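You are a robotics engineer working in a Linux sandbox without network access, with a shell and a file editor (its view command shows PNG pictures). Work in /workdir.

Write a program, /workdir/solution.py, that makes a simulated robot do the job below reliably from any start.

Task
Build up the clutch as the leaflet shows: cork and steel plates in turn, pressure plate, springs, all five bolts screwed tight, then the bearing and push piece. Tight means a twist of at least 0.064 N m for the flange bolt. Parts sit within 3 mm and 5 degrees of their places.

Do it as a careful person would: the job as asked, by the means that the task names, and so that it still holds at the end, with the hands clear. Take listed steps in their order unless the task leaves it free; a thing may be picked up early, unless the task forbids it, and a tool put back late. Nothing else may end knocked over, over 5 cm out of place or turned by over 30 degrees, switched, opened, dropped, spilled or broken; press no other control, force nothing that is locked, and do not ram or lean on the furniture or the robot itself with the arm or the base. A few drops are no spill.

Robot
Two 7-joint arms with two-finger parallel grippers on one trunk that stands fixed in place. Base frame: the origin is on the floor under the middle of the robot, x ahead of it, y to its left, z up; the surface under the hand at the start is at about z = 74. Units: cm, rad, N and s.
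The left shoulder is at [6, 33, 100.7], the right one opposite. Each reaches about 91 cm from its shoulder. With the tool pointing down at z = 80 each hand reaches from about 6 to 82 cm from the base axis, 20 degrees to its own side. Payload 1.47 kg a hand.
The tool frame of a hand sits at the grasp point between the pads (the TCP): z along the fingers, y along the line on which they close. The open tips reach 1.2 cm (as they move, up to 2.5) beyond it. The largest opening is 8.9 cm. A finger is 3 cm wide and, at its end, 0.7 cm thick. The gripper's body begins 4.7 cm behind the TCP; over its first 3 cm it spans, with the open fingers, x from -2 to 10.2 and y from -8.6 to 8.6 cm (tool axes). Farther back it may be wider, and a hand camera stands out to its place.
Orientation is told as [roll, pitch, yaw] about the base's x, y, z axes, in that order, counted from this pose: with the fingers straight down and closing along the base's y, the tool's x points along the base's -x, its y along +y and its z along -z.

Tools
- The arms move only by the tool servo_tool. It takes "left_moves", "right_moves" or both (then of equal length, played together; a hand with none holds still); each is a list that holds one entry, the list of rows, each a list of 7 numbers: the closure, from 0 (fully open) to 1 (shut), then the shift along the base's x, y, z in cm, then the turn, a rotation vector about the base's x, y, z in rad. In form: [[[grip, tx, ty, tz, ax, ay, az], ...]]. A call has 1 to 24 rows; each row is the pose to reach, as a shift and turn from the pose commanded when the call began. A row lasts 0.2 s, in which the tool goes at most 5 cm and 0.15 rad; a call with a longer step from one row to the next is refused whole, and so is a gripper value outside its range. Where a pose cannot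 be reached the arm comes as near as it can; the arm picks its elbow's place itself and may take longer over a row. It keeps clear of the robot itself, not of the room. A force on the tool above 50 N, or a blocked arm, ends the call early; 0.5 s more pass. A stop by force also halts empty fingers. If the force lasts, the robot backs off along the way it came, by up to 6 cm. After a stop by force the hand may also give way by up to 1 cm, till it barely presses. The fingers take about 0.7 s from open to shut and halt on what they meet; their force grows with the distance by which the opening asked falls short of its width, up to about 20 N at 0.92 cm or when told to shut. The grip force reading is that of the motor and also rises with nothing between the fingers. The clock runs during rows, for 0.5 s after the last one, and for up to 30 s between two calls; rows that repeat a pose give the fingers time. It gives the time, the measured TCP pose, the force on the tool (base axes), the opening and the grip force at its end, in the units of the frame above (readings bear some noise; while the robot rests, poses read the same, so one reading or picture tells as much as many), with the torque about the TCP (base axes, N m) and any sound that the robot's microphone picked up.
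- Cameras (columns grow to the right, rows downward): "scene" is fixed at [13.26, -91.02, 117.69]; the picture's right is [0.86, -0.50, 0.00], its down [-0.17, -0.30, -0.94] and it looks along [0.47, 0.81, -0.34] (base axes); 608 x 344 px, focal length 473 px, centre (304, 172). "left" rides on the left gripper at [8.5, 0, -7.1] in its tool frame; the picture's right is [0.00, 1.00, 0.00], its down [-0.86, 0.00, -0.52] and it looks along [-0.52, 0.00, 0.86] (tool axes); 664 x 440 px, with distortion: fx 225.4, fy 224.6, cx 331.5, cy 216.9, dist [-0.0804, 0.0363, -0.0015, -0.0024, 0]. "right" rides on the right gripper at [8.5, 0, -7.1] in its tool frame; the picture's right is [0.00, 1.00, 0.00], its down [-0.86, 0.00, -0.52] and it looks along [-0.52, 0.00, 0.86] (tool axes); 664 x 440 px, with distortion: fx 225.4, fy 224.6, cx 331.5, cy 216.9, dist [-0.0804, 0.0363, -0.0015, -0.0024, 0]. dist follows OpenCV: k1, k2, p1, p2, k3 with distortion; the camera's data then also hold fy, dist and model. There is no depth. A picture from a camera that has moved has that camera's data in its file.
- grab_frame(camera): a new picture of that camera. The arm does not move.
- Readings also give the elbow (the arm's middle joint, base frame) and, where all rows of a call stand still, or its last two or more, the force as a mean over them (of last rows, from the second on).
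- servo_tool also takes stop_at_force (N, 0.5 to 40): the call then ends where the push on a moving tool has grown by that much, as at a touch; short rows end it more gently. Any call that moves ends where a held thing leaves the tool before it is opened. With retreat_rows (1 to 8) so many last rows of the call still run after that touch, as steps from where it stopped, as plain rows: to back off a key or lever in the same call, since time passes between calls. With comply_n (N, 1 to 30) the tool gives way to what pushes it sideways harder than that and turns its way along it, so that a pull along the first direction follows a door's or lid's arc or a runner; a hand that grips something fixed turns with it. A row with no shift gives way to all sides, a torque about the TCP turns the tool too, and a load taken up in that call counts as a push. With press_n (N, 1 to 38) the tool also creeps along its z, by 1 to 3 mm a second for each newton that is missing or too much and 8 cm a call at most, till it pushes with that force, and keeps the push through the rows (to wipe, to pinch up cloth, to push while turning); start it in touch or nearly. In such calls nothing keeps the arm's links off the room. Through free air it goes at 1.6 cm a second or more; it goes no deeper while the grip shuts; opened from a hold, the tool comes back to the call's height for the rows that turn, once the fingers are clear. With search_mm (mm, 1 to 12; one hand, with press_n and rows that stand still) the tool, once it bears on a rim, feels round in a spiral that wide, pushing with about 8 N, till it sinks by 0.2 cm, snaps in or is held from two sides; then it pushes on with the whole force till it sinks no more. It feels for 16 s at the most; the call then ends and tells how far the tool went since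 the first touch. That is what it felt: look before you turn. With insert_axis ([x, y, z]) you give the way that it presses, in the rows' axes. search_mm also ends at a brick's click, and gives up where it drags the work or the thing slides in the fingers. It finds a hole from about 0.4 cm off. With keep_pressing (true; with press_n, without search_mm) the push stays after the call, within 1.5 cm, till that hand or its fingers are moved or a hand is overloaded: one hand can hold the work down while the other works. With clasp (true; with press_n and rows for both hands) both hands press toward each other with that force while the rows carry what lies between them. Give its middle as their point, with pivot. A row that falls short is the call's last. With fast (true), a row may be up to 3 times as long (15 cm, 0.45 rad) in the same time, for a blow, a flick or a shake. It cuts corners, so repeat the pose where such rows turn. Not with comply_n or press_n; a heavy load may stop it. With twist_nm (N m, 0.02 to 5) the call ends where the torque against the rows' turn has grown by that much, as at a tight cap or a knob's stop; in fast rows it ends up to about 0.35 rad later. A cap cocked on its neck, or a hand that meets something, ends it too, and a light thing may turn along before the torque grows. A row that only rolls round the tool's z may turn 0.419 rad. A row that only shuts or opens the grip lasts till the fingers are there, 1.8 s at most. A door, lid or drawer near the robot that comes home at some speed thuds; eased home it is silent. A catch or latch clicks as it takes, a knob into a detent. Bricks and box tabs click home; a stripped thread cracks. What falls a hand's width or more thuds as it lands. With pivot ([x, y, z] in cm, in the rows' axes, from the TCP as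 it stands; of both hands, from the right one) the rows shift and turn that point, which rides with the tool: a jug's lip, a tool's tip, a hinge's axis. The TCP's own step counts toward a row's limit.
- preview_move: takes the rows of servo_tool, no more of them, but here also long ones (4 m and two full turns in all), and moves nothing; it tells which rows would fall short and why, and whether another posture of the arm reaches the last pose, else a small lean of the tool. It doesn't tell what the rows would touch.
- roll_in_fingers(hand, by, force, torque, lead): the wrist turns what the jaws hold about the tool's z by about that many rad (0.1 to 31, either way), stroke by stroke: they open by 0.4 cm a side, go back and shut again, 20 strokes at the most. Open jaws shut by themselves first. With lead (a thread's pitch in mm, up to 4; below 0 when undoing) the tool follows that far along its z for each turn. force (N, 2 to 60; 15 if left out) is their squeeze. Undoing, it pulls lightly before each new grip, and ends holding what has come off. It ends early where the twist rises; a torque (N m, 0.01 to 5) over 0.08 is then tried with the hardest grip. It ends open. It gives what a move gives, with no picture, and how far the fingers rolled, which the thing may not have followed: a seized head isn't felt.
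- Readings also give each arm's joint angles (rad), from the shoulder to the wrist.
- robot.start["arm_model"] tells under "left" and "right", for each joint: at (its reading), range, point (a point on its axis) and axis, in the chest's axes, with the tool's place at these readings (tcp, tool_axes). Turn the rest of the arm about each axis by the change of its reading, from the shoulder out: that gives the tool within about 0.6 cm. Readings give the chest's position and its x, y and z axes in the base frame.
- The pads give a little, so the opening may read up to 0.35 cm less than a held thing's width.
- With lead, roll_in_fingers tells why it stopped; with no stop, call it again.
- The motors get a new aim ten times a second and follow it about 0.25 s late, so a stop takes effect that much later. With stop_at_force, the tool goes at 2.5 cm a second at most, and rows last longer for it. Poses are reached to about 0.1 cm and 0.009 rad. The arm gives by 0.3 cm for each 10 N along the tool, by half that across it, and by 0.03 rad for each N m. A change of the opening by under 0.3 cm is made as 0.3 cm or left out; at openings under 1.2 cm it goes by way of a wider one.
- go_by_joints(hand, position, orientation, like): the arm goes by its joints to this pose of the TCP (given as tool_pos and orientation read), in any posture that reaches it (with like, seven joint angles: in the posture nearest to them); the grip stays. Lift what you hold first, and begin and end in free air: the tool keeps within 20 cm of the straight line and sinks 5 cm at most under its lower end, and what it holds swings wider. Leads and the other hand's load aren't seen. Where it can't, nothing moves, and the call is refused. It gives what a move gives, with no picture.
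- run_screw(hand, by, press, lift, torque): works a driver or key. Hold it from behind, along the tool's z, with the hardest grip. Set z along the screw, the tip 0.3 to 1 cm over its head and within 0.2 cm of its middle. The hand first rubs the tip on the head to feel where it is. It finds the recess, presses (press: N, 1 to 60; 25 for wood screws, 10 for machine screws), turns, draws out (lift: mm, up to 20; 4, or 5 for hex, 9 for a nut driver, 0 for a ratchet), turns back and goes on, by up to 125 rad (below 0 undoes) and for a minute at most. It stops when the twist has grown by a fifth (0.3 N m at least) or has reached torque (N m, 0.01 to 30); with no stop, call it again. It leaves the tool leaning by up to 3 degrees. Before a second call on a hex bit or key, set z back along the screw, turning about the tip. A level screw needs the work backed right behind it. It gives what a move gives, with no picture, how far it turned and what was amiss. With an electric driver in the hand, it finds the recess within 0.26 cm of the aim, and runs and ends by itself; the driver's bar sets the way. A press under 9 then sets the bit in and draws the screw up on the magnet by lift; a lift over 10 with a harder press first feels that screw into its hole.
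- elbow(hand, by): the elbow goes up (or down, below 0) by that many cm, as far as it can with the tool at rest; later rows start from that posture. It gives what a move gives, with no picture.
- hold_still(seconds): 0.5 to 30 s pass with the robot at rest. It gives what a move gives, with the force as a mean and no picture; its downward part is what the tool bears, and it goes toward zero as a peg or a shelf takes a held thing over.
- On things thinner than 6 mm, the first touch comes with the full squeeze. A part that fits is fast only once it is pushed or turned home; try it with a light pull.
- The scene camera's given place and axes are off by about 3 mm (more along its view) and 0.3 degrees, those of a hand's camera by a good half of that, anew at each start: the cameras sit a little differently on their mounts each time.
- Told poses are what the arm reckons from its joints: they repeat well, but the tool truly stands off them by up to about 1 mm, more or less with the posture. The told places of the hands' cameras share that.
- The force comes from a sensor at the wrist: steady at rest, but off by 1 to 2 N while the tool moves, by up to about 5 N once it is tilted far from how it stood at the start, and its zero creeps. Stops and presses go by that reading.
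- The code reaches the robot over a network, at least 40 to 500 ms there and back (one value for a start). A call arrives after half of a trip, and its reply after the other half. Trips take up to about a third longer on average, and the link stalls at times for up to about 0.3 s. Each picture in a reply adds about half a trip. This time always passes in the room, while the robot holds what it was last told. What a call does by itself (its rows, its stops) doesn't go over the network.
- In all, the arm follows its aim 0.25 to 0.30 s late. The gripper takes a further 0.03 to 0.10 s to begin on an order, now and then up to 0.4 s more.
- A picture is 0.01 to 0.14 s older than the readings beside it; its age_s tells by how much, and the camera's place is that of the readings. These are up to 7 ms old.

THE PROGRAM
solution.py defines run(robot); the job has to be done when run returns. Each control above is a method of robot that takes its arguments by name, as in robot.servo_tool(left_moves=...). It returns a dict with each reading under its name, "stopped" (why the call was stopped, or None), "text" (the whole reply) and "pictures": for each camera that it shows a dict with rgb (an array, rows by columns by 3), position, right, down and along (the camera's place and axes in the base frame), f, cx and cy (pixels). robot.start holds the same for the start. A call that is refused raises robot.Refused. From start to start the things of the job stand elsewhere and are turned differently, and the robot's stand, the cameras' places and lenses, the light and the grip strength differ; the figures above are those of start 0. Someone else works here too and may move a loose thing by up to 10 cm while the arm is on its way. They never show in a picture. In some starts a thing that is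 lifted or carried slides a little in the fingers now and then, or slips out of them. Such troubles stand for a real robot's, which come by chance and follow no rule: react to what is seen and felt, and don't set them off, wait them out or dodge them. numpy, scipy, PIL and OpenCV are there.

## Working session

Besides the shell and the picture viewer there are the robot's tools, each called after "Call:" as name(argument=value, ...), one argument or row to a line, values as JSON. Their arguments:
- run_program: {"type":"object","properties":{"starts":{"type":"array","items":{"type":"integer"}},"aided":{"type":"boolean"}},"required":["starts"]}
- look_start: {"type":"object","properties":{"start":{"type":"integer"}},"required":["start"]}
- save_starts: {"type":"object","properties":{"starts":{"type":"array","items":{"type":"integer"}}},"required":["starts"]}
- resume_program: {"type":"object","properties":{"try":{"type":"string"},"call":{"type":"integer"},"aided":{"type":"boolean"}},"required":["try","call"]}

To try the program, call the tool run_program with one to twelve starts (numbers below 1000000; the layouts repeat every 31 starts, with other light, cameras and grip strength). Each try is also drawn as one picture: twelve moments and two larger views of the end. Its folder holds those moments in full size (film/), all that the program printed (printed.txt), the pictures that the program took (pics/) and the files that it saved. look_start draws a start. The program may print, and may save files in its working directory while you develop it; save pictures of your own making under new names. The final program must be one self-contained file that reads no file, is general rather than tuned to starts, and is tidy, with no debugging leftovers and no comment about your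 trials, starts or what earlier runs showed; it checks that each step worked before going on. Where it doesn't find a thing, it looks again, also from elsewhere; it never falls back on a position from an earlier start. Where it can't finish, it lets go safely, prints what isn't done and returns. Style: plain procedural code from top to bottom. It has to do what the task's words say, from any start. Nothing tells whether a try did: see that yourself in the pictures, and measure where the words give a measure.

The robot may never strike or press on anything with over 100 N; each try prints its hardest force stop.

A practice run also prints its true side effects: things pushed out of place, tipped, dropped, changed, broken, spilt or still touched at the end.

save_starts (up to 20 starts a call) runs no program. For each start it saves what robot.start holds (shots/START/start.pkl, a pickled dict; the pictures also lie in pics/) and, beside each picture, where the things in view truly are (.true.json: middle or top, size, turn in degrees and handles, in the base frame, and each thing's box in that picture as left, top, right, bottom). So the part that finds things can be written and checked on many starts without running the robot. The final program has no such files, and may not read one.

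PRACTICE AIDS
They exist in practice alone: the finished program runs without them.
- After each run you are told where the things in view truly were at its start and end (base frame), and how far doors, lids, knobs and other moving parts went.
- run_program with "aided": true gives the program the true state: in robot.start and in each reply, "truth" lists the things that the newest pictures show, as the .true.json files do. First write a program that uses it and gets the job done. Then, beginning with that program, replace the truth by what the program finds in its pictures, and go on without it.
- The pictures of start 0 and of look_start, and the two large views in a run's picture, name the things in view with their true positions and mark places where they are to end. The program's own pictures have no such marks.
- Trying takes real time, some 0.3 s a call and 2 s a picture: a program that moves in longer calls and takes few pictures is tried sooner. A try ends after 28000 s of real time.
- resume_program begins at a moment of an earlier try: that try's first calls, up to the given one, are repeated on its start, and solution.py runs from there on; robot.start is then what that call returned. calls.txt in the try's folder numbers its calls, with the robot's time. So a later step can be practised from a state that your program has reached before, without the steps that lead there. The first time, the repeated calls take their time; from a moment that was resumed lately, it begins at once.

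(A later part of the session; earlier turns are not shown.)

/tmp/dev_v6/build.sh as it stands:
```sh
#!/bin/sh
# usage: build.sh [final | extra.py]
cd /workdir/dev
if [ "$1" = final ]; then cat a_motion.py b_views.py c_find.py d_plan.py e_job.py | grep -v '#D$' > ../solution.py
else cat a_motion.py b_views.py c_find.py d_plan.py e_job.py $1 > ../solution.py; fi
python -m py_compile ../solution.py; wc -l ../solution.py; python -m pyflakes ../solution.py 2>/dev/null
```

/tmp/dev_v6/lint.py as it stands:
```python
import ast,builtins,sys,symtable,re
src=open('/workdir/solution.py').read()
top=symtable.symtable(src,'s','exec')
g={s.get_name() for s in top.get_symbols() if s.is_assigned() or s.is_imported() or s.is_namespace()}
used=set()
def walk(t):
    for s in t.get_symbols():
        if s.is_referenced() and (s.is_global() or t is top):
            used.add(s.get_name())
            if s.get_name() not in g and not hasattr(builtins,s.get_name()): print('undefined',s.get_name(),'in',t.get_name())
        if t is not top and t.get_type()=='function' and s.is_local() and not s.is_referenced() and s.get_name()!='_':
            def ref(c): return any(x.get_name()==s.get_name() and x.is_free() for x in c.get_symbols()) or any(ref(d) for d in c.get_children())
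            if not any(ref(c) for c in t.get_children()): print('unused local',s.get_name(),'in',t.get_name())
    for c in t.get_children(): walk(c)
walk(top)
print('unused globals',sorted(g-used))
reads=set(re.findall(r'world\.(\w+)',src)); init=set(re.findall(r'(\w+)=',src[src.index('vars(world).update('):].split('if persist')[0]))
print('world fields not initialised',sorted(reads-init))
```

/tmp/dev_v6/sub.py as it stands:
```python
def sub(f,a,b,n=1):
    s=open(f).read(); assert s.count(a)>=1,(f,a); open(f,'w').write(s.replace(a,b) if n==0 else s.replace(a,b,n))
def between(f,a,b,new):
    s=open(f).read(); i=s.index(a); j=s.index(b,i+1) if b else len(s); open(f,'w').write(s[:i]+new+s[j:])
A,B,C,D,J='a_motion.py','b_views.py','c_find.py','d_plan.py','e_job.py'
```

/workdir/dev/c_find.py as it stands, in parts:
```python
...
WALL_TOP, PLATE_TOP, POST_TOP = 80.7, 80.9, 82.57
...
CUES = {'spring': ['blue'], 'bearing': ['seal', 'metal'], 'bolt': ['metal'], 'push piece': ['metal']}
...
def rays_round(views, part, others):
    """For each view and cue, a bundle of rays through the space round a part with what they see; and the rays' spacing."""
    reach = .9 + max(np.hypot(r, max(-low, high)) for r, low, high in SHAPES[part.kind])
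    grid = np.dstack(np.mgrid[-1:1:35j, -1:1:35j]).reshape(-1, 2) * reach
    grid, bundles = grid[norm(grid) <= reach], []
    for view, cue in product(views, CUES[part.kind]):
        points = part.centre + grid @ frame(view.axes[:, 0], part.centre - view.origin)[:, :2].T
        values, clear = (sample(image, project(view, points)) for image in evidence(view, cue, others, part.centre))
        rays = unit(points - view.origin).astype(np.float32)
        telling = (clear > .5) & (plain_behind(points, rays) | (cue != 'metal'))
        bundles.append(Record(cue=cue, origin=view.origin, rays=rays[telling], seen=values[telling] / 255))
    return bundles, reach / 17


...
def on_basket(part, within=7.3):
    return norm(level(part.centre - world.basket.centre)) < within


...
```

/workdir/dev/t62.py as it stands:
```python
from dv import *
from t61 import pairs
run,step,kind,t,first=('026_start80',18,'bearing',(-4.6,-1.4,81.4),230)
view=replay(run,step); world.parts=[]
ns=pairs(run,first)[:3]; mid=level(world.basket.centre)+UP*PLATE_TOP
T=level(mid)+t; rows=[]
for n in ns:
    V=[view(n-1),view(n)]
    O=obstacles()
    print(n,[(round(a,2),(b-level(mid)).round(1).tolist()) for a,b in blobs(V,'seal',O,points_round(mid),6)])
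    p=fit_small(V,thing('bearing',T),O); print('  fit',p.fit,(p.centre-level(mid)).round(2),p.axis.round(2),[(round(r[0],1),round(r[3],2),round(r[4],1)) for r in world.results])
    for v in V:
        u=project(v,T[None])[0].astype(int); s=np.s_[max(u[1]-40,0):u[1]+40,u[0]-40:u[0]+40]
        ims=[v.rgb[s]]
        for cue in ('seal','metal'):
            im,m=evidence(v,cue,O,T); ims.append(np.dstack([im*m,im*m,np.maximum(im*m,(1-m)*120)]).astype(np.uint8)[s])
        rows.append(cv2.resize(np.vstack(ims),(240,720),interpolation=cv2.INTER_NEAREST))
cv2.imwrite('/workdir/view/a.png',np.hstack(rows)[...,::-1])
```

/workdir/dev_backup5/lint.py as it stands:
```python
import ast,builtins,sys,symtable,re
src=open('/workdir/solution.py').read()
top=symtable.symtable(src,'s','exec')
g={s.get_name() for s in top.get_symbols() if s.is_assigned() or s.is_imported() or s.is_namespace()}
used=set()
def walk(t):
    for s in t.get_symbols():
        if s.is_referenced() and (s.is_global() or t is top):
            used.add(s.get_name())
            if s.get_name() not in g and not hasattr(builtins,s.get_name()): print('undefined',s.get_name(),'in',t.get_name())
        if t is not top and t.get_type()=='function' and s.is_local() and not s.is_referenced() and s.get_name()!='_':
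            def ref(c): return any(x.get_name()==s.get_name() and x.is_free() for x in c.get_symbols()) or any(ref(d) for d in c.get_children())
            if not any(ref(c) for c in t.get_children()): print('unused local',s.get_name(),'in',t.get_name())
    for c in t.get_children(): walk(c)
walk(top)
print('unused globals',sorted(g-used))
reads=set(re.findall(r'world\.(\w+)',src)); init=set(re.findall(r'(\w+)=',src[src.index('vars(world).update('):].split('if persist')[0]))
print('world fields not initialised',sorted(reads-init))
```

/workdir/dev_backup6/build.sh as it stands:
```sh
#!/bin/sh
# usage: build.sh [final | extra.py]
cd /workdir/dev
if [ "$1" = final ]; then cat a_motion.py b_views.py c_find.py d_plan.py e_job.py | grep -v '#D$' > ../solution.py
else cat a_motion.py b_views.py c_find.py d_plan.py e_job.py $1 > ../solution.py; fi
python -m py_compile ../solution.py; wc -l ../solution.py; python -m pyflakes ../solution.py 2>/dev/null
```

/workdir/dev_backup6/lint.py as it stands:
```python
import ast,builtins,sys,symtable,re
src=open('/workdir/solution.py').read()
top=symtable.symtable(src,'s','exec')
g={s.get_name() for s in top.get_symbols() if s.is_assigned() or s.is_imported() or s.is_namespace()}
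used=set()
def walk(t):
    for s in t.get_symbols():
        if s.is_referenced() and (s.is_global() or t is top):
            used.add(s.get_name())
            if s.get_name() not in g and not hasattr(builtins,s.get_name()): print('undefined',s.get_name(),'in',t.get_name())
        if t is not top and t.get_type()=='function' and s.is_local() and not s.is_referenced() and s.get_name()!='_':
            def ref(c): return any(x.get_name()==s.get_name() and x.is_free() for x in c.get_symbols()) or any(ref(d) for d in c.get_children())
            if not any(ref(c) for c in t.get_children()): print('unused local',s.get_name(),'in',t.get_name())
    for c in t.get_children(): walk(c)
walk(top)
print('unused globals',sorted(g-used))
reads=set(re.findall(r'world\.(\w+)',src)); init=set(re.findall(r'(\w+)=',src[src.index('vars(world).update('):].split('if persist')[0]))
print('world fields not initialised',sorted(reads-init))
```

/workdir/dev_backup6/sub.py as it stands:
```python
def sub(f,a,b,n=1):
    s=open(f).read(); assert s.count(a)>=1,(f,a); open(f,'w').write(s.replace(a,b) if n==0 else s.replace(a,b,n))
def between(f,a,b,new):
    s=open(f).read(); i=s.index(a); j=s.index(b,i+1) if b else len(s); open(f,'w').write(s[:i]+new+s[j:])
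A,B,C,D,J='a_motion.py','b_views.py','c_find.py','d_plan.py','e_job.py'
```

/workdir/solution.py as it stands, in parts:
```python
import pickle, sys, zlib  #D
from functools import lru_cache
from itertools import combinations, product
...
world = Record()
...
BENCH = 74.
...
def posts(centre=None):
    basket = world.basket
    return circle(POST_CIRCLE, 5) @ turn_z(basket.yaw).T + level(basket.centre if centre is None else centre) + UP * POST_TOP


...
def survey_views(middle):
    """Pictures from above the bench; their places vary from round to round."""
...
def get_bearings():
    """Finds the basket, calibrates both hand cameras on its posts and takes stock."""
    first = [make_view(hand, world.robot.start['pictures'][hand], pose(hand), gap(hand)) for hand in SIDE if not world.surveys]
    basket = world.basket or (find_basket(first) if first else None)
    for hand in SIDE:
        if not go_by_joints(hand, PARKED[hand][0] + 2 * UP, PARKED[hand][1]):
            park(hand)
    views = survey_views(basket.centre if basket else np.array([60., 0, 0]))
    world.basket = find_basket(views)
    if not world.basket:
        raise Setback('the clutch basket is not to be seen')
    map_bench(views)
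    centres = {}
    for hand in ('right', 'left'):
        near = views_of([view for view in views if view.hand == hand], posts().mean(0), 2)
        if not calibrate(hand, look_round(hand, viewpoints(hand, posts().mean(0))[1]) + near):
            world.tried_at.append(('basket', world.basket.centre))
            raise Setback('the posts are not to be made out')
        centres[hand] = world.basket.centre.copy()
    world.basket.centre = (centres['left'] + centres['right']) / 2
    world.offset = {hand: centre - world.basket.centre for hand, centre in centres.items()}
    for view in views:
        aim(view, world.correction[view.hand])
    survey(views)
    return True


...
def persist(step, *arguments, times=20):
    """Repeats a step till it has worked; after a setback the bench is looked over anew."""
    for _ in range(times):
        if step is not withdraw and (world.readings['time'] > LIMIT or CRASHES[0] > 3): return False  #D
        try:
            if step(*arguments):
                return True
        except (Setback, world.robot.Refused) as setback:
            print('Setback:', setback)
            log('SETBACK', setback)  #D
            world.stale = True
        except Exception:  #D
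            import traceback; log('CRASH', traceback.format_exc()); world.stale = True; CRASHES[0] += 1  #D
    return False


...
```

```bash
cd /workdir/dev; cat d_plan.py
```

```text
# ---------------------------------------------------------------- getting about

PARKED = {hand: (np.array([33., 44. * side, 97.]), turn_z(1.6 * side) @ POINTING_DOWN) for hand, side in SIDE.items()}


def box_points(box, spacing):
    steps = [np.linspace(low, high, int(np.ceil((high - low) / s)) + 1) for low, high, s in zip(box[::2], box[1::2], spacing)]
    return np.stack(np.meshgrid(*steps), -1).reshape(-1, 3)


@lru_cache
def hand_points(opening, width):
    """Points, in tool axes, that fill the room the hand takes while it closes from an opening to a width."""
    stroke = np.array([0, 0, (opening - width) / 2, 0, 0, 0])
    finger = np.vstack([box_points(box - stroke, spacing) for box, spacing in zip(FINGER_BOXES, ((.3, .25, .8), (.5, .45, .9), (.7, .7, 1)))])
    knuckles = opening / 2 + 4.3
    return np.vstack([on_finger(finger, -1, opening), on_finger(finger, 1, opening),
                      box_points((-2.2, 2.2, -knuckles, knuckles, -8, -4.7), (1.1, 1, 1.7)),
                      box_points((2, 11, -3, 3, -12, -6.2), (1.2, 1.2, 2)), box_points((-4.5, 4.5, -6.5, 6.5, -22, -7.7), (2, 2, 3))])


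def clearance(terrain, p, R, points):
    placed = points @ R.T + p
    return (placed[:, 2] - terrain[cell_of(placed)]).min()


def obstacles(without=None):
    return fixtures() + [part for part in world.parts if part is not without]


def as_held(held, p, R):
    """The held part as a thing in the room, with the tool at this pose."""
    part = thing(held.kind, p + R @ held.centre)
    set_attitude(part, R @ held.axes)
    return part


def check_hold(hand):
    held = world.held[hand]
    if held and gap(hand) < held.width * .55:
        world.held[hand], world.dropped = None, True
        raise Setback(f'the {held.kind} slipped out')


def safe_heights(hand, path, opening):
    """How high the tool has to be at each pose of a path to pass over what is on the bench."""
    line = np.array([p for p, _ in path])
    if world.ground is None:
        return line[:, 2]
    terrain = cv2.dilate(heights(obstacles()), disc(1.2 / CELL))
    points = hand_points(round(opening, 1), 0)
    if world.held[hand]:
        points = np.vstack([points, *hulls(as_held(world.held[hand], np.zeros(3), np.eye(3)))])
    needed = np.array([p[2] + 1 - clearance(terrain, p, R, points) for p, R in path])
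    way = np.cumsum([0] + [norm(level(q - p)) + 10 * angle_between(R, Q) for (p, R), (q, Q) in zip(path, path[1:])])
    return np.maximum(line[:, 2], (needed - 1.2 * np.maximum(abs(way[:, None] - way) - 5, 0)).max(1))


def sweep(hand, p, R, opening):
    """Goes up, over and to just above a pose. False if the arm falls short of it."""
    held, (p0, R0) = world.held[hand], pose(hand)
    path = [(p0, R0), *swing_path(hand, p, R, 1 if held else 1.7)]
    safe = safe_heights(hand, path, max(gap(hand), opening))
    usual = posture(hand, p0, R0)
    contorted = usual is not None and abs(usual - joints(hand)).max() > .9
    path = [(level(q) + UP * (safe.max() + 4 if contorted else z), Q) for (q, Q), z in zip(path, safe)]
    if path[0][0][2] > p0[2] + .2:
        move(hand, path[0][0], step=3.)
        check_hold(hand)
    if not held:
        world.closure[hand] = closure_for(opening)
    if contorted: log('   contorted', hand, joints(hand), usual)  #D
    if not (contorted and go_by_joints(hand, *path[-1])):
        follow(hand, path[1:], fast=not held)
    check_hold(hand)
    return norm(pose(hand)[0] - path[-1][0]) < 1.5 and angle_between(pose(hand)[1], R) < .12


def travel(hand, p, R, opening=None, alone=True):
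    """Takes a hand to a pose in free air, rising over whatever is on the way."""
    if alone:
        park(OTHER[hand])
    opening = gap(hand) if opening is None else opening
    if not sweep(hand, p, R, opening):
        log('   fell short', hand, p, pose(hand)[0], joints(hand))  #D
        near = np.array([42., 20. * SIDE[hand], 100.])
        move(hand, pose(hand)[0] + 4 * UP - 3 * unit(level(pose(hand)[0] - shoulder(hand))))
        go_by_joints(hand, near, straight_down(hand, near))
        if not sweep(hand, p, R, opening):
            raise Setback('the arm found no way')
    if norm(pose(hand)[0] - p) > .3 or abs(gap(hand) - opening) > .3:
        move(hand, p, R, step=3.)
    check_hold(hand)
    if norm(pose(hand)[0] - p) > .6:
        raise Setback('the hand did not get there')


def park(hand):
    if norm(pose(hand)[0] - PARKED[hand][0]) > 3:
        travel(hand, *PARKED[hand], alone=False)


def look(hand):
    reply = world.robot.grab_frame(camera=hand)
    world.truth = reply.get('truth'); world.count += 1  #D
    world.meta.append(dict(hand=hand, pic={k: v for k, v in reply['pictures'][hand].items() if k != 'rgb'}, pose=pose(hand), gap=gap(hand), truth=world.truth, time=world.readings['time'], name=sys._getframe(1).f_code.co_name, held=world.held[hand] and dict(vars(world.held[hand])), correction=world.correction[hand], offset=world.offset[hand])); pickle.dump(world.meta, open('meta.pkl', 'wb'))  #D
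    return make_view(hand, reply['pictures'][hand], pose(hand), gap(hand))


def viewpoints(hand, target, without=None):
    """Two tool poses from which the camera sees a place from well apart, or as many as there are."""
    terrain = heights(obstacles(without))
    padded, bearing, options = cv2.dilate(terrain, disc(1.2 / CELL)), heading(target - shoulder(hand)), []
    for lean, yaw in product((0, .25, .5, .75), np.linspace(-2.6, 2.6, 11)):
        R = turn(-polar(bearing + PI / 2, lean)) @ turn_z(bearing + PI + yaw) @ POINTING_DOWN
        sight = R @ unit(CAMERA_LOOKS + [.07, 0, 0])
        lines = target + circle(1., 6, .3)[:, None] - np.arange(1.5, 12, .5)[:, None] * sight
        hidden = ((lines[..., 2] < terrain[cell_of(lines)]).any(1) | ~plain_behind(lines[:, 0], sight)).mean()
        for distance in (16, 19, 22, 26):
            p = target - distance * sight - R @ CAMERA_AT
            if clearance(padded, p, R, hand_points(3., 0)) > 1.2:
                if posture(hand, p, R) is not None:
                    edge_on = max(.6 - abs(sight @ without.axis), 0) if without and without.kind == 'bearing' else 0
                    options.append(Record(p=p, R=R, sight=sight, yaw=yaw, cost=distance / 30 + .3 * lean + 3 * hidden + 3 * edge_on
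                                          + .4 * np.sin(1.5 * yaw) * np.sin(2 * tries(target))))
                break
    pairs = list(combinations(options, 2)) or [(option, option) for option in options]
    if not pairs:
        return 99, []
    costs = [a.cost + b.cost + 2.5 * max(.9 - norm(a.sight - b.sight), 0) + .1 * abs(a.yaw - b.yaw) for a, b in pairs]
    now = joints(hand)[6]
    return min(costs), sorted(pairs[np.argmin(costs)], key=lambda o: abs(posture(hand, o.p, o.R)[6] - now))


def showing_place(hand, R):
    """A place of the tool, close to the basket, where its camera sees the held part against plain mat."""
    held, terrain = world.held[hand], heights(obstacles())
    busy = np.where(world.free_mat & (terrain == BENCH), 0, np.maximum(terrain, BENCH + .6))
    padded, sight, options = cv2.dilate(terrain, disc(1.2 / CELL)), R @ unit(held.centre - CAMERA_AT), []
    for centre in np.vstack([circle(radius, 18, 12.5) for radius in (9.5, 12, 15, 19)]) + world.basket.centre:
        lines = centre + np.r_[circle(2.4, 10), circle(1.2, 6)][:, None] + np.linspace(0, -12.5 / sight[2], 30)[:, None] * sight
        p = centre - R @ held.centre
        if clearance(padded, p, R, hand_points(3., 0)) > 1.2:
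            cost = 40 * (lines[..., 2] < busy[cell_of(lines)]).any(1).mean() + norm(centre - world.basket.centre) + .5 * norm(p - pose(hand)[0])
            options.append((cost, len(options), p))
    return next((p for *_, p in sorted(options) if reaches(hand, p, R, 3)), None)


def look_round(hand, spots):
    views = []
    for spot in spots:
        travel(hand, spot.p, spot.R, 3.)
        views.append(look(hand))
    return views


# ---------------------------------------------------------------- grips

# The width between the pads, and from where to where along the axis the finger tips may end, in a grip from above.
END_GRIP = {'spring': (1.5, .7, 1.05), 'bolt': (1.25, .22, .65), 'push piece': (1.6, .5, .8), 'bearing': (2.55, -.1, .2),
            'plate': (3.15, .7, 1.15)}
# The width between the pads, and how far behind the part's middle they begin, in a grip that leaves its top free.
SIDE_GRIP = {'spring': (1.5, -.1), 'bolt': (.55, .45), 'push piece': (.95, .35)}
# The height of a part's middle where it first can touch on its way in, and where it is to be let go.
ENTRY = {'cork': 80.9, 'steel': 80.8, 'plate': 84.25, 'spring': 84.25, 'bolt': 83.75, 'bearing': 82.8, 'push piece': 84.}
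SEATED = {'cork': 80.5, 'steel': 80.5, 'plate': 80.7, 'spring': 80.9, 'bolt': 83.3, 'bearing': 82.3, 'push piece': 82.8}
# The height of the highest thing over a seat once its part is home.
TOP = {'plate': 82.3, 'spring': 82.65, 'bolt': 83.85, 'bearing': 82.8, 'push piece': 84.}
LEANS = (0, *(sign * lean for lean in (.1, .2, .3, .4, .5, .62, .8, .95, 1.1) for sign in (-1, 1)))


def tool_axes(closing, lean):
    z = turn(closing * lean) @ -UP
    return np.stack([np.cross(closing, z), closing, z], -1)


def ring_grips(part):
    """Grips on a ring's wall: use, tool axes, place of the tips, width, how much higher they may be, and cost."""
    radius, width = (5.45, 1.8) if part.kind == 'cork' else (5.1, 1.6)
    tilt = turn_onto(UP, part.axis) if part.axis[2] < .99 else np.eye(3)
    for angle, lean, sign in product(np.arange(0, 2 * PI, PI / 45), (0, -.14, .14, -.28, .28), (-1, 1)):
        R = tilt @ tool_axes(sign * polar(angle), lean)
        tips = part.centre + turn_onto(UP, part.axis) @ (polar(angle, radius) + UP * (SHAPES[part.kind][0][1] - .35))
        if R[2, 2] < -.65:
            yield 'fit', R, tips, width, .6, 3 * abs(lean) + abs(R[2, 1])


def body_grips(part):
    """Grips across a whole part, in the same terms: from its top, from its side for passing it on, or anyhow."""
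    tilted = abs(part.axis[2]) < .99
    square = heading(part.axis) + PI / 2 if tilted else 0
    outline_points = np.vstack(hulls(part)) - part.centre
    for k, lean, offset in product(range(24), LEANS, (0, -.8, .8)):
        R = tool_axes(polar(square + k * PI / 12), lean)
        x, closing, z = R.T
        cost = 1.5 * abs(lean) + .6 * abs(offset)
        for axis in [part.axis, -part.axis][:1 + (part.kind in ('spring', 'bearing'))] if k % 12 == 0 or not tilted else ():
            slant = np.arccos(np.clip(-z @ axis, -1, 1))
            if slant < (.25 if part.kind == 'bolt' and tilted else .65):
                width, deepest, highest = END_GRIP[part.kind]
                deepest += {'bolt': .67, 'plate': 1.1 + abs(offset)}.get(part.kind, 0) * np.tan(slant)
                yield 'fit', R, part.centre + deepest * axis + offset * x, width, highest - deepest, cost + slant, axis
            elif part.kind in SIDE_GRIP and 1.5 < slant < 2.1 and x @ axis > 0 and offset == 0:
                width, edge = SIDE_GRIP[part.kind]
                tips = part.centre - (edge + .3) * axis / (x @ axis) - 1.2 * x + .42 * z
                yield 'pass', R, tips, width, .2, cost, axis
        if part.kind in SMALL:
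            low, high = (outline_points @ closing).min(), (outline_points @ closing).max()
            tips = part.centre + (low + high) / 2 * closing + .5 * z + offset * x + .6 * UP * max(part.axis[2], 0) * (part.kind in HEADED)
            spare = .38 if part.kind == 'spring' else .6
            yield 'rough', R, tips, high - low, spare, cost + 1 + abs(np.sin(k * PI / 6)) * tilted + (k % 12 == 6) * tilted * .4, part.axis


def possible_grips(part):
    """The grips for which the hand has room, cheapest first."""
    terrain = heights(obstacles(part))
    padded, grips = cv2.dilate(terrain, disc(.5 / CELL)), []
    for use, R, tips, width, spare, cost, *axis in (ring_grips if part.kind in RINGS else body_grips)(part):
        width = round(width, 1)
        p = tips - tip_reach(width) * R[:, 2]
        for slack in (1.3, .8, .55):
            opening = round(max(width + slack, 1.6), 1)
            rise = max(.08 - clearance(terrain, p, R, hand_points(opening, width)), 0)
            if rise <= spare:
                tight = clearance(padded, p + rise * UP, R, hand_points(opening, width)) < 0
                axes = attitude(part) if not axis or axis[0] @ part.axis > 0 else attitude(part) @ POINTING_DOWN
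                grips.append(Record(use=use, p=p + rise * UP, R=R, width=width, opening=opening, axes=axes, rise=rise,
                                    cost=cost + (6 if part.kind == 'steel' else 2) * rise + .5 * tight + 1.3 - slack + (slack < .6)))
                if not tight:
                    break
    return sorted(grips, key=lambda grip: grip.cost)


def hold_of(part, grip, p, R):
    """How a part sits in the fingers once they have closed on it at this pose."""
    centre, axes = R.T @ (part.centre - p), R.T @ grip.axes
    if part.kind not in RINGS and grip.use != 'rough':
        centre[1] = 0
        axes = turn_onto(axes[:, 2], unit(axes[:, 2] * [1, 0, 1])) @ axes
    return Record(kind=part.kind, centre=centre, axes=axes, width=grip.width)


def end_hold(kind):
    width, deepest, _ = END_GRIP[kind]
    return Record(kind=kind, centre=UP * (tip_reach(width) + deepest + .12), axes=POINTING_DOWN, width=width)


def reaches(hand, p, R, above):
    return posture(hand, p, R) is not None and posture(hand, p + above * UP, R) is not None


def seat_pose(hand, held, seat, wrist=0., firmly=.15):
    """The tool pose in which to let a held part go at its seat, or None. Wrist is the last joint's wished angle."""
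    count, options, terrain = REPEATS.get(held.kind, 18), [], world.seat_terrain
    points = hand_points(round(held.width + .7, 1), round(held.width, 1))
    for k in range(count):
        R = turn_z(world.basket.yaw + 2 * PI * k / count) @ held.axes.T
        p = level(seat) + UP * SEATED[held.kind] - R @ held.centre
        if held.kind in RINGS:
            off_gap = abs(wrap(heading(-R @ held.centre * [1, 1, 0] + tip_reach(held.width) * R[:, 2]) - world.basket.yaw - PI, 2 * PI / 5))
            short, cost = WALL_TOP - (points @ R[2] + p[2]).min(), off_gap + 30 * max(off_gap - .19, 0)
        else:
            short = cost = max(.1 - clearance(terrain, p, R, points), 0)
        p = p + short * UP
        if cost < {'bolt': .1, 'push piece': 1.}.get(held.kind, 2.4) and reaches(hand, p, R, 4):
            options.append((cost + firmly * abs(posture(hand, p, R)[6] - wrist), k, p, R))
    return min(options)[2:] if options else None


def clear_spot(kind):
    """The piece of mat with room for a part that is nearest to the middle in front of the robot."""
    room = cv2.distanceTransform((world.free_mat & (heights(obstacles()) == BENCH)).astype(np.uint8), cv2.DIST_L2, 5) * CELL
    points, needed = map_points(BENCH), 5.5 if kind in SMALL else 7.5
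    return points[np.unravel_index((norm(points - [42, 0, BENCH]) + 5 * np.maximum(needed - room, 0)).argmin(), room.shape)]


def rest_pose(hand, held, R0, spot, terrain):
    """The cost and the tool pose for setting a part down so that it is easier to take next time, or None."""
    axis = R0 @ held.axes[:, 2]
    upright = held.kind not in SIDE_GRIP or (held.kind != 'bolt' and axis[2] > .85)
    tilt = LYING_TILT.get(held.kind, 0) * (not upright)
    away = unit(level(axis if norm(level(axis)) > .1 else R0[:, 2] * axis[2] + .01 * R0[:, 0]))
    swing = turn_vector(turn_onto(axis, away * np.sin(tilt) + UP * np.cos(tilt)))
    swings = [share * swing for share in (1, .75, .5, .25, 0)] + [.4 * turn_vector(turn_onto(R0[:, 2], -UP))]
    points, options = hand_points(round(held.width + 1, 1), round(held.width, 1)), []
    for swing, yaw in product(swings, np.arange(13) * 2 * PI / 13 + .2):
        R = turn_z(yaw) @ turn(swing) @ R0
        if R[2, 2] < -.62:
            part = as_held(held, np.zeros(3), R)
            p = spot - level(part.centre) + UP * (.05 - lowest(SHAPES[held.kind], part.centre, part.axis))
            drop = max(.1 - clearance(terrain, p, R, points), 0)
            askew = abs(np.arccos(np.clip(part.axis[2], -1, 1)) - tilt)
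            facing = (held.kind in HEADED and not upright) * max(abs(heading(part.axis)) - 1.2, 0)
            options.append((2 * askew + 1.5 * drop + facing - .3 * R[0, 0] - .3 * R[0, 2], p + drop * UP, R))
    return next((option for option in sorted(options, key=lambda o: o[0]) if reaches(hand, *option[1:], 6)), None)


def plan_drag(part):
    """A hand, its pose with shut finger tips on a part's top, and the way to draw the part into the open; or None."""
    terrain, body = heights(obstacles(part)), np.vstack(hulls(part))
    room = cv2.distanceTransform(np.uint8(terrain < body[:, 2].min() + .45), cv2.DIST_L2, 5) * CELL
    spine = part.centre + np.array([[-1], [0], [1]]) * part.axis * SHAPES[part.kind][0][2] * .7
    top = level(body[body[:, 2] > body[:, 2].max() - .15].mean(0)) + UP * body[:, 2].max()
    ways = []
    for way in np.r_[circle(2, 16), circle(3.5, 16)]:
        space = np.minimum([room[cell_of(spine + share * way)].min() for share in (0, .25, .5, .75, 1)], 3)
        if space.min() > min(space[0], .8) - .2:
            ways.append((.1 * norm(level(part.centre + way) - [45, 0, 0]) - space.mean() + .2 * np.sin(tries(part.centre) * heading(way)), way))
    for _, way in sorted(ways, key=lambda way: way[0])[:6]:
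        for lean, k, offset in product((0, -.3, .3, -.62, .62, -.95, .95, -1.1, 1.1), (0, 6, 1, 7, 5, 11, 2, 8, 4, 10, 3, 9), (0, -1, 1)):
            R = tool_axes(polar(heading(way) + PI / 2 + k * PI / 6), lean)
            p = top - R @ [1.3 * offset, 0, tip_reach(0)]
            if lean and offset * R[2, 0] >= 0:
                continue
            if all(clearance(terrain, p + share * way, R, hand_points(0, 0)) > -.1 for share in (0, .5, 1)):
                for hand in sorted(SIDE, key=lambda hand: norm(shoulder(hand) - p)):
                    if reaches(hand, p, R, 6) and reaches(hand, p + way, R, 6):
                        return hand, p, R, way


def plan_grip(part, seat):
    """The hand and the grip for a part: straight to its seat, else by way of the other hand, else to set it down."""
    world.seat_terrain = heights(fixtures())
    choices = []
    for grip, hand in product(possible_grips(part), SIDE):
        if SIDE[hand] * grip.p[1] > -24 and norm(grip.p - 20 * grip.R[:, 2] - shoulder(hand)) < 73:
            failed = sum(norm(grip.p - p) < 3 and angle_between(grip.R, R) < .6 for p, R in world.failed_grips)
            away = min(norm(pose(hand)[0] - grip.p) / 40, .4) + .12 * angle_between(pose(hand)[1], grip.R)
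            choices.append((grip.cost + failed + away + max(norm(grip.p - shoulder(hand)) - 68, 0) / 20, hand, grip))
    choices.sort(key=lambda choice: choice[0])

    def reachable(uses, most):
        found = 0
        for cost, hand, grip in choices:
            if found < most and grip.use in uses and reaches(hand, grip.p, grip.R, 7):
                found += 1
                yield cost, hand, grip

    if seat is not None:
        for cost, hand, grip in reachable(['fit'], 150):
            if cost < 4.5 and seat_pose(hand, hold_of(part, grip, grip.p, grip.R), seat):
                return hand, grip, 'seat'
        for cost, hand, grip in reachable(['pass'], 40):
            if cost < 4.5 and seat_pose(OTHER[hand], end_hold(part.kind), seat):
                return hand, grip, 'pass'
    spot, terrain, plans = clear_spot(part.kind), heights(obstacles(part)), []
    for cost, hand, grip in reachable(['fit', 'pass', 'rough'], 60):
        rest = rest_pose(hand, hold_of(part, grip, grip.p, grip.R), grip.R, spot, terrain)
        if rest:
            plans.append((cost + rest[0], hand, grip))
    return (*min(plans, key=lambda plan: plan[0])[1:], 'rest') if plans else None
```

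```bash
cd /workdir/dev; export OMP_NUM_THREADS=1; python - <<'E'
from sub import *
sub(C,"""    for view, cue in product(views, CUES[part.kind]):
""","""    over_plate = on_basket(part) and part.centre[2] > WALL_TOP
    for view, cue in product(views, CUES[part.kind][:1 if over_plate else None]):
""")
E
./build.sh; python t62.py; time python t61.py;  python t61.py many
```

```text
1969 ../solution.py
230 [(0.96, [-4.3, -1.3, 81.6]), (0.67, [2.2, 6.5, 82.3]), (0.63, [-5.3, -2.5, 83.7]), (0.63, [0.4, 6.5, 82.3]), (0.55, [-3.1, 6.0, 81.6]), (0.54, [6.4, 1.5, 83.7])]
  fit 0.8151055028986135 [-4.61 -1.47 81.4 ] [0. 0. 1.] [(np.float64(20.0), 0.72, np.float64(3.4)), (np.float64(14.1), 0.72, np.float64(3.5)), (np.float64(104.2), 0.44, np.float64(2.6))]
248 [(0.79, [-4.3, -1.0, 81.6]), (0.43, [-6.1, -1.0, 83.7]), (0.33, [-3.3, 5.7, 81.6]), (0.3, [-5.1, -2.5, 81.6]), (0.29, [5.4, -2.5, 82.3]), (0.29, [-5.3, -4.3, 83.0])]
  fit 0.7305771505536006 [-4.62 -1.43 81.4 ] [0. 0. 1.] [(np.float64(6.7), 0.74, np.float64(2.3)), (np.float64(3.7), 0.74, np.float64(2.3)), (np.float64(81.7), 0.37, np.float64(1.8))]
266 [(1.0, [-4.6, -1.3, 82.3]), (0.68, [6.4, -2.5, 82.3]), (0.62, [5.9, 3.2, 81.6]), (0.56, [6.4, -0.5, 82.3]), (0.51, [-4.3, -4.8, 81.6]), (0.51, [1.4, -6.5, 83.7])]
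  fit 0.765571654494342 [-4.59 -1.49 81.4 ] [0. 0. 1.] [(np.float64(30.8), 0.67, np.float64(3.8)), (np.float64(22.7), 0.67, np.float64(3.9)), (np.float64(74.6), 0.5, np.float64(3.9))]
026_start78 bolt: X5.2/t52/f0.56 e0.3/t109/f0.56 | e0.3/t108/f0.49 X4.9/t0/f0.46 | e0.4/t105/f0.46 | X5.0/t107/f0.56 e0.7/t109/f0.50 | X6.6/t179/f0.67 X5.0/t108/f0.59 | e0.3/t107/f0.50
026_start80 bearing: e0.1/t0/f0.82 | e0.0/t0/f0.72 | e0.1/t0/f0.77 | e0.7/t61/f0.64 | e0.1/t0/f0.77 | e0.1/t0/f0.82
026_start85 push piece: - | e1.9/t0/f0.48 | X5.1/t0/f0.57 | X2.5/t89/f0.60 | X2.5/t88/f0.56 | -
026_start86 bolt: e0.1/t107/f0.49 | - | e0.6/t179/f0.62 | X3.7/t107/f0.77 X6.6/t107/f0.52 | e0.9/t106/f0.61 | -
025_start69 bolt: e0.1/t0/f0.76 | e0.1/t0/f0.76 | - | X7.1/t0/f0.80 e0.1/t0/f0.80
025_start75 bolt: e1.3/t108/f0.56 X2.4/t107/f0.42 | e0.8/t107/f0.65 | e0.4/t0/f0.56 | e1.5/t108/f0.62
026_start85 bolt: X5.8/t0/f0.71 | e0.3/t106/f0.58
023_start32 bolt: - | X9.0/t179/f0.51 | X9.0/t107/f0.51 | X9.0/t178/f0.54 | X9.0/t107/f0.55 | -
023_start43 bolt: X9.0/t107/f0.55 | -
026_start78 bolt: e0.4/t107/f0.48 | X5.5/t107/f0.51 e0.3/t109/f0.48 | e0.3/t111/f0.45 X5.5/t108/f0.34 | e0.4/t108/f0.53 | X5.1/t178/f0.54 e0.5/t108/f0.46 | e0.5/t109/f0.44
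026_start80 bearing: e0.1/t0/f0.85 | e0.1/t0/f0.84 | e0.1/t0/f0.82 | e0.1/t0/f0.80 | e0.1/t0/f0.85 | e0.1/t0/f0.87
026_start85 push piece: - | - | X2.3/t178/f0.53 | X6.4/t89/f0.59 | X4.7/t90/f0.49 X3.1/t88/f0.32 | -
026_start86 bolt: - | - | e0.5/t108/f0.46 | e0.6/t0/f0.54 | e0.6/t0/f0.53 | e0.7/t0/f0.49
025_start69 bolt: e0.1/t0/f0.79 X7.1/t0/f0.73 | e0.1/t0/f0.78 | e0.4/t107/f0.66 | X7.1/t0/f0.78
025_start75 bolt: e1.4/t107/f0.65 | e1.0/t107/f0.52 | e0.4/t107/f0.45 | e1.2/t108/f0.47
026_start85 bolt: e0.3/t77/f0.54 | e0.3/t77/f0.54
023_start32 bolt: - | - | X9.0/t107/f0.49 | - | - | -
023_start43 bolt: - | -
real	0m41.289s
user	1m20.412s
sys	0m0.212s
```

```bash
cd /workdir/dev; export OMP_NUM_THREADS=1; time python bench.py '02[45]*' 3 2>&1 | tail -30; python lint.py | grep -v "unused local"
```

```text
24_65/0/1 13s bea e0.02 t0/0 f0.91
24_65/4/60 11s bea e0.03 t0/0 f0.89
24_65/8/91 8s bea e0.02 t0/0 f0.91
24_66/0/1 14s bea e0.12 t0/0 f0.59
24_66/8/55 10s bea e0.16 t0/0 f0.55
24_67/0/1 14s bea e0.21 t0/0 f0.88
24_67/8/52 9s bea e0.19 t0/0 f0.89
24_74/0/1 12s bea e0.13 t64/64 f0.88
24_74/8/52 9s bea e0.15 t63/64 f0.91
25_69/0/1 12s bea e0.17 t0/0 f0.90 | KIND pus[59.2 -9.3 75.2]
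25_69/13/185 8s bea e0.19 t0/0 f0.89 | SHORT bolt
25_69/14/295 9s bea e0.19 t0/0 f0.90 | SHORT bolt
25_72/0/1 16s bea e0.18 t32/31 f0.89
25_72/11/133 9s MISS spr[55.6 -4.9 82.5] | bea e0.16 t0/0 f0.89 | SHORT spring
25_72/14/208 9s bea e0.18 t0/0 f0.90
25_75/0/1 15s spr e0.55 t0/0 f0.83 | bea e0.18 t89/90 f0.80
25_75/13/144 10s bea e0.16 t89/90 f0.80
25_75/14/247 9s bea e0.15 t89/90 f0.81 | SHORT bolt
25_77/0/1 13s bea e0.18 t0/0 f0.89
25_77/9/77 9s MISS spr[57.8 -10.7 82.5] | bea e0.20 t0/0 f0.89 | SHORT spring
25_77/14/170 7s bea e0.18 t0/0 f0.89
unused globals ['run']
world fields not initialised ['count', 'meta', 'results', 'truth']
real	2m0.722s
user	3m49.758s
sys	0m1.299s
```

```bash
cd /workdir/dev; export OMP_NUM_THREADS=1; grep -c CRASH ../runs/02[2-6]*/log.txt | grep -v ':0'; python - <<'E'
from sub import *
sub(A,"import pickle, sys, zlib  #D\n",'''"""Builds up the clutch: cork and steel plates in turn, pressure plate, springs, bolts, bearing and push piece.

The hand cameras survey the bench and are calibrated on the basket's posts. Each part is then looked at closely,
gripped, measured in the fingers, put in by feel and checked in its seat. After a setback the bench is surveyed anew.
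"""
import pickle, sys, zlib  #D
''')
sub(J,"""    views = survey_views(basket.centre if basket else np.array([60., 0, 0]))
""","""    views = survey_views(basket.centre if basket else STRAIGHT_AHEAD)
""")
sub(D,"""PARKED = {hand:""","""STRAIGHT_AHEAD = np.array([60., 0., BENCH])
PARKED = {hand:""")
sub(J,"except (Setback, world.robot.Refused) as setback:","except (Setback, world.robot.Refused, ValueError, IndexError, cv2.error) as setback:")
E
./build.sh final; cat lint.py; python lint.py; grep -n -i -E "truth|log\(|open\(|pickle|#D|trial|start [0-9]|debug|todo" ../solution.py | grep -v "np.log"; grep -n "#" ../solution.py
```

```text
1920 ../solution.py
import ast,builtins,sys,symtable,re
src=open('/workdir/solution.py').read()
top=symtable.symtable(src,'s','exec')
g={s.get_name() for s in top.get_symbols() if s.is_assigned() or s.is_imported() or s.is_namespace()}
used=set()
def walk(t):
    for s in t.get_symbols():
        if s.is_referenced() and (s.is_global() or t is top):
            used.add(s.get_name())
            if s.get_name() not in g and not hasattr(builtins,s.get_name()): print('undefined',s.get_name(),'in',t.get_name())
        if t is not top and t.get_type()=='function' and s.is_local() and not s.is_referenced() and s.get_name()!='_':
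            def ref(c): return any(x.get_name()==s.get_name() and x.is_free() for x in c.get_symbols()) or any(ref(d) for d in c.get_children())
            if not any(ref(c) for c in t.get_children()): print('unused local',s.get_name(),'in',t.get_name())
    for c in t.get_children(): walk(c)
walk(top)
print('unused globals',sorted(g-used))
reads=set(re.findall(r'world\.(\w+)',src)); init=set(re.findall(r'(\w+)=',src[src.index('vars(world).update('):].split('if persist')[0]))
print('world fields not initialised',sorted(reads-init))
unused local .0 in genexpr
unused local .0 in genexpr
unused local noise in make_view
unused local total in make_view
unused local low in hulls
unused local high in hulls
unused local .0 in genexpr
unused local name in genexpr
unused local .0 in genexpr
unused local .0 in genexpr
unused local .0 in genexpr
unused local .0 in genexpr
unused local .0 in genexpr
unused local .0 in genexpr
unused local others in fit_flat
unused local .0 in genexpr
unused local x in distances
unused local screens in views_of
unused local .0 in genexpr
unused local name in genexpr
unused local .0 in genexpr
unused local .0 in genexpr
unused local .0 in genexpr
unused local padded in resting_poses
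unused local rows in resting_poses
unused local columns in resting_poses
unused local .0 in genexpr
unused local .0 in genexpr
unused local .0 in genexpr
unused local .0 in genexpr
unused local flat in find_rack
unused local sideways in find_rack
unused local .0 in genexpr
unused local radius in excess
unused local .0 in genexpr
unused local .0 in genexpr
unused local alike in evidence
unused local .0 in genexpr
unused local .0 in genexpr
unused local sin in lowest
unused local centres in distances
unused local axes in distances
unused local .0 in genexpr
unused local part in darkness
unused local centre in identify
unused local others in identify
unused local settled in find_small
unused local .0 in genexpr
unused local .0 in genexpr
unused local .0 in genexpr
unused local .0 in genexpr
unused local weed in sort_out
unused local named in sort_out
unused local stroke in hand_points
unused local without in obstacles
unused local terrain in safe_heights
unused local .0 in genexpr
unused local .0 in genexpr
unused local .0 in genexpr
unused local room in plan_drag
unused local spine in plan_drag
unused local .0 in genexpr
unused local .0 in genexpr
unused local .0 in genexpr
unused local .0 in genexpr
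unused local kind in search_plate
unused local seats in search_plate
unused local part in forget
unused local .0 in genexpr
unused local .0 in genexpr
unused local shift in work_down
unused local angle in work_down
unused local .0 in genexpr
unused local .0 in genexpr
unused globals ['run']
world fields not initialised []
232:# Each material's log(R/G) and log(B/G) against the bench mat's, and their spreads.
16:# Lengths are in cm, angles in rad, forces in N.
33:# ---------------------------------------------------------------- geometry
88:# ---------------------------------------------------------------- arms
230:# ---------------------------------------------------------------- pictures
232:# Each material's log(R/G) and log(B/G) against the bench mat's, and their spreads.
236:# The hand as boxes in tool axes: x from and to, y from and to, z from and to.
237:# A finger's y counts from its pad and its z from its tip.
307:# ---------------------------------------------------------------- the things and their shapes
314:# Coaxial cylinders (radius, from, to) about a thing's middle; its axis points up once it is fitted.
374:# ---------------------------------------------------------------- maps of the bench from several pictures
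475:# ---------------------------------------------------------------- rings and pressure plate, by their edges
634:# ---------------------------------------------------------------- heights over the bench
708:# ---------------------------------------------------------------- small parts, by their silhouettes
979:# ---------------------------------------------------------------- getting about
1132:# ---------------------------------------------------------------- grips
1134:# The width between the pads, and from where to where along the axis the finger tips may end, in a grip from above.
1137:# The width between the pads, and how far behind the part's middle they begin, in a grip that leaves its top free.
1139:# The height of a part's middle where it first can touch on its way in, and where it is to be let go.
1142:# The height of the highest thing over a seat once its part is home.
1329:# ---------------------------------------------------------------- taking stock
1455:# ---------------------------------------------------------------- handling
1585:        # The grip tells the place of these better than a picture does, unless they have plainly moved.
1647:# ---------------------------------------------------------------- putting parts in
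1836:# ---------------------------------------------------------------- the job
```

```bash
cd /workdir/dev; python - <<'E'
import ast
src=open('/workdir/solution.py').read(); T=ast.parse(src)
for f in T.body:
    if isinstance(f,ast.FunctionDef):
        st={n.id for n in ast.walk(f) if isinstance(n,ast.Name) and isinstance(n.ctx,ast.Store)}|{a.arg for a in f.args.args}
        ld={n.id for n in ast.walk(f) if isinstance(n,ast.Name) and isinstance(n.ctx,ast.Load)}
        if st-ld-{'_'}: print(f.name,st-ld-{'_'})
print(max(map(len,src.split('\n'))))
E
mkdir -p ../dev_backup8; cp a_motion.py b_views.py c_find.py d_plan.py e_job.py ../solution.py ../dev_backup8/; md5sum ../solution.py
```

```text
158
f79515dae120779aee2b4428544d9a4b  ../solution.py
```

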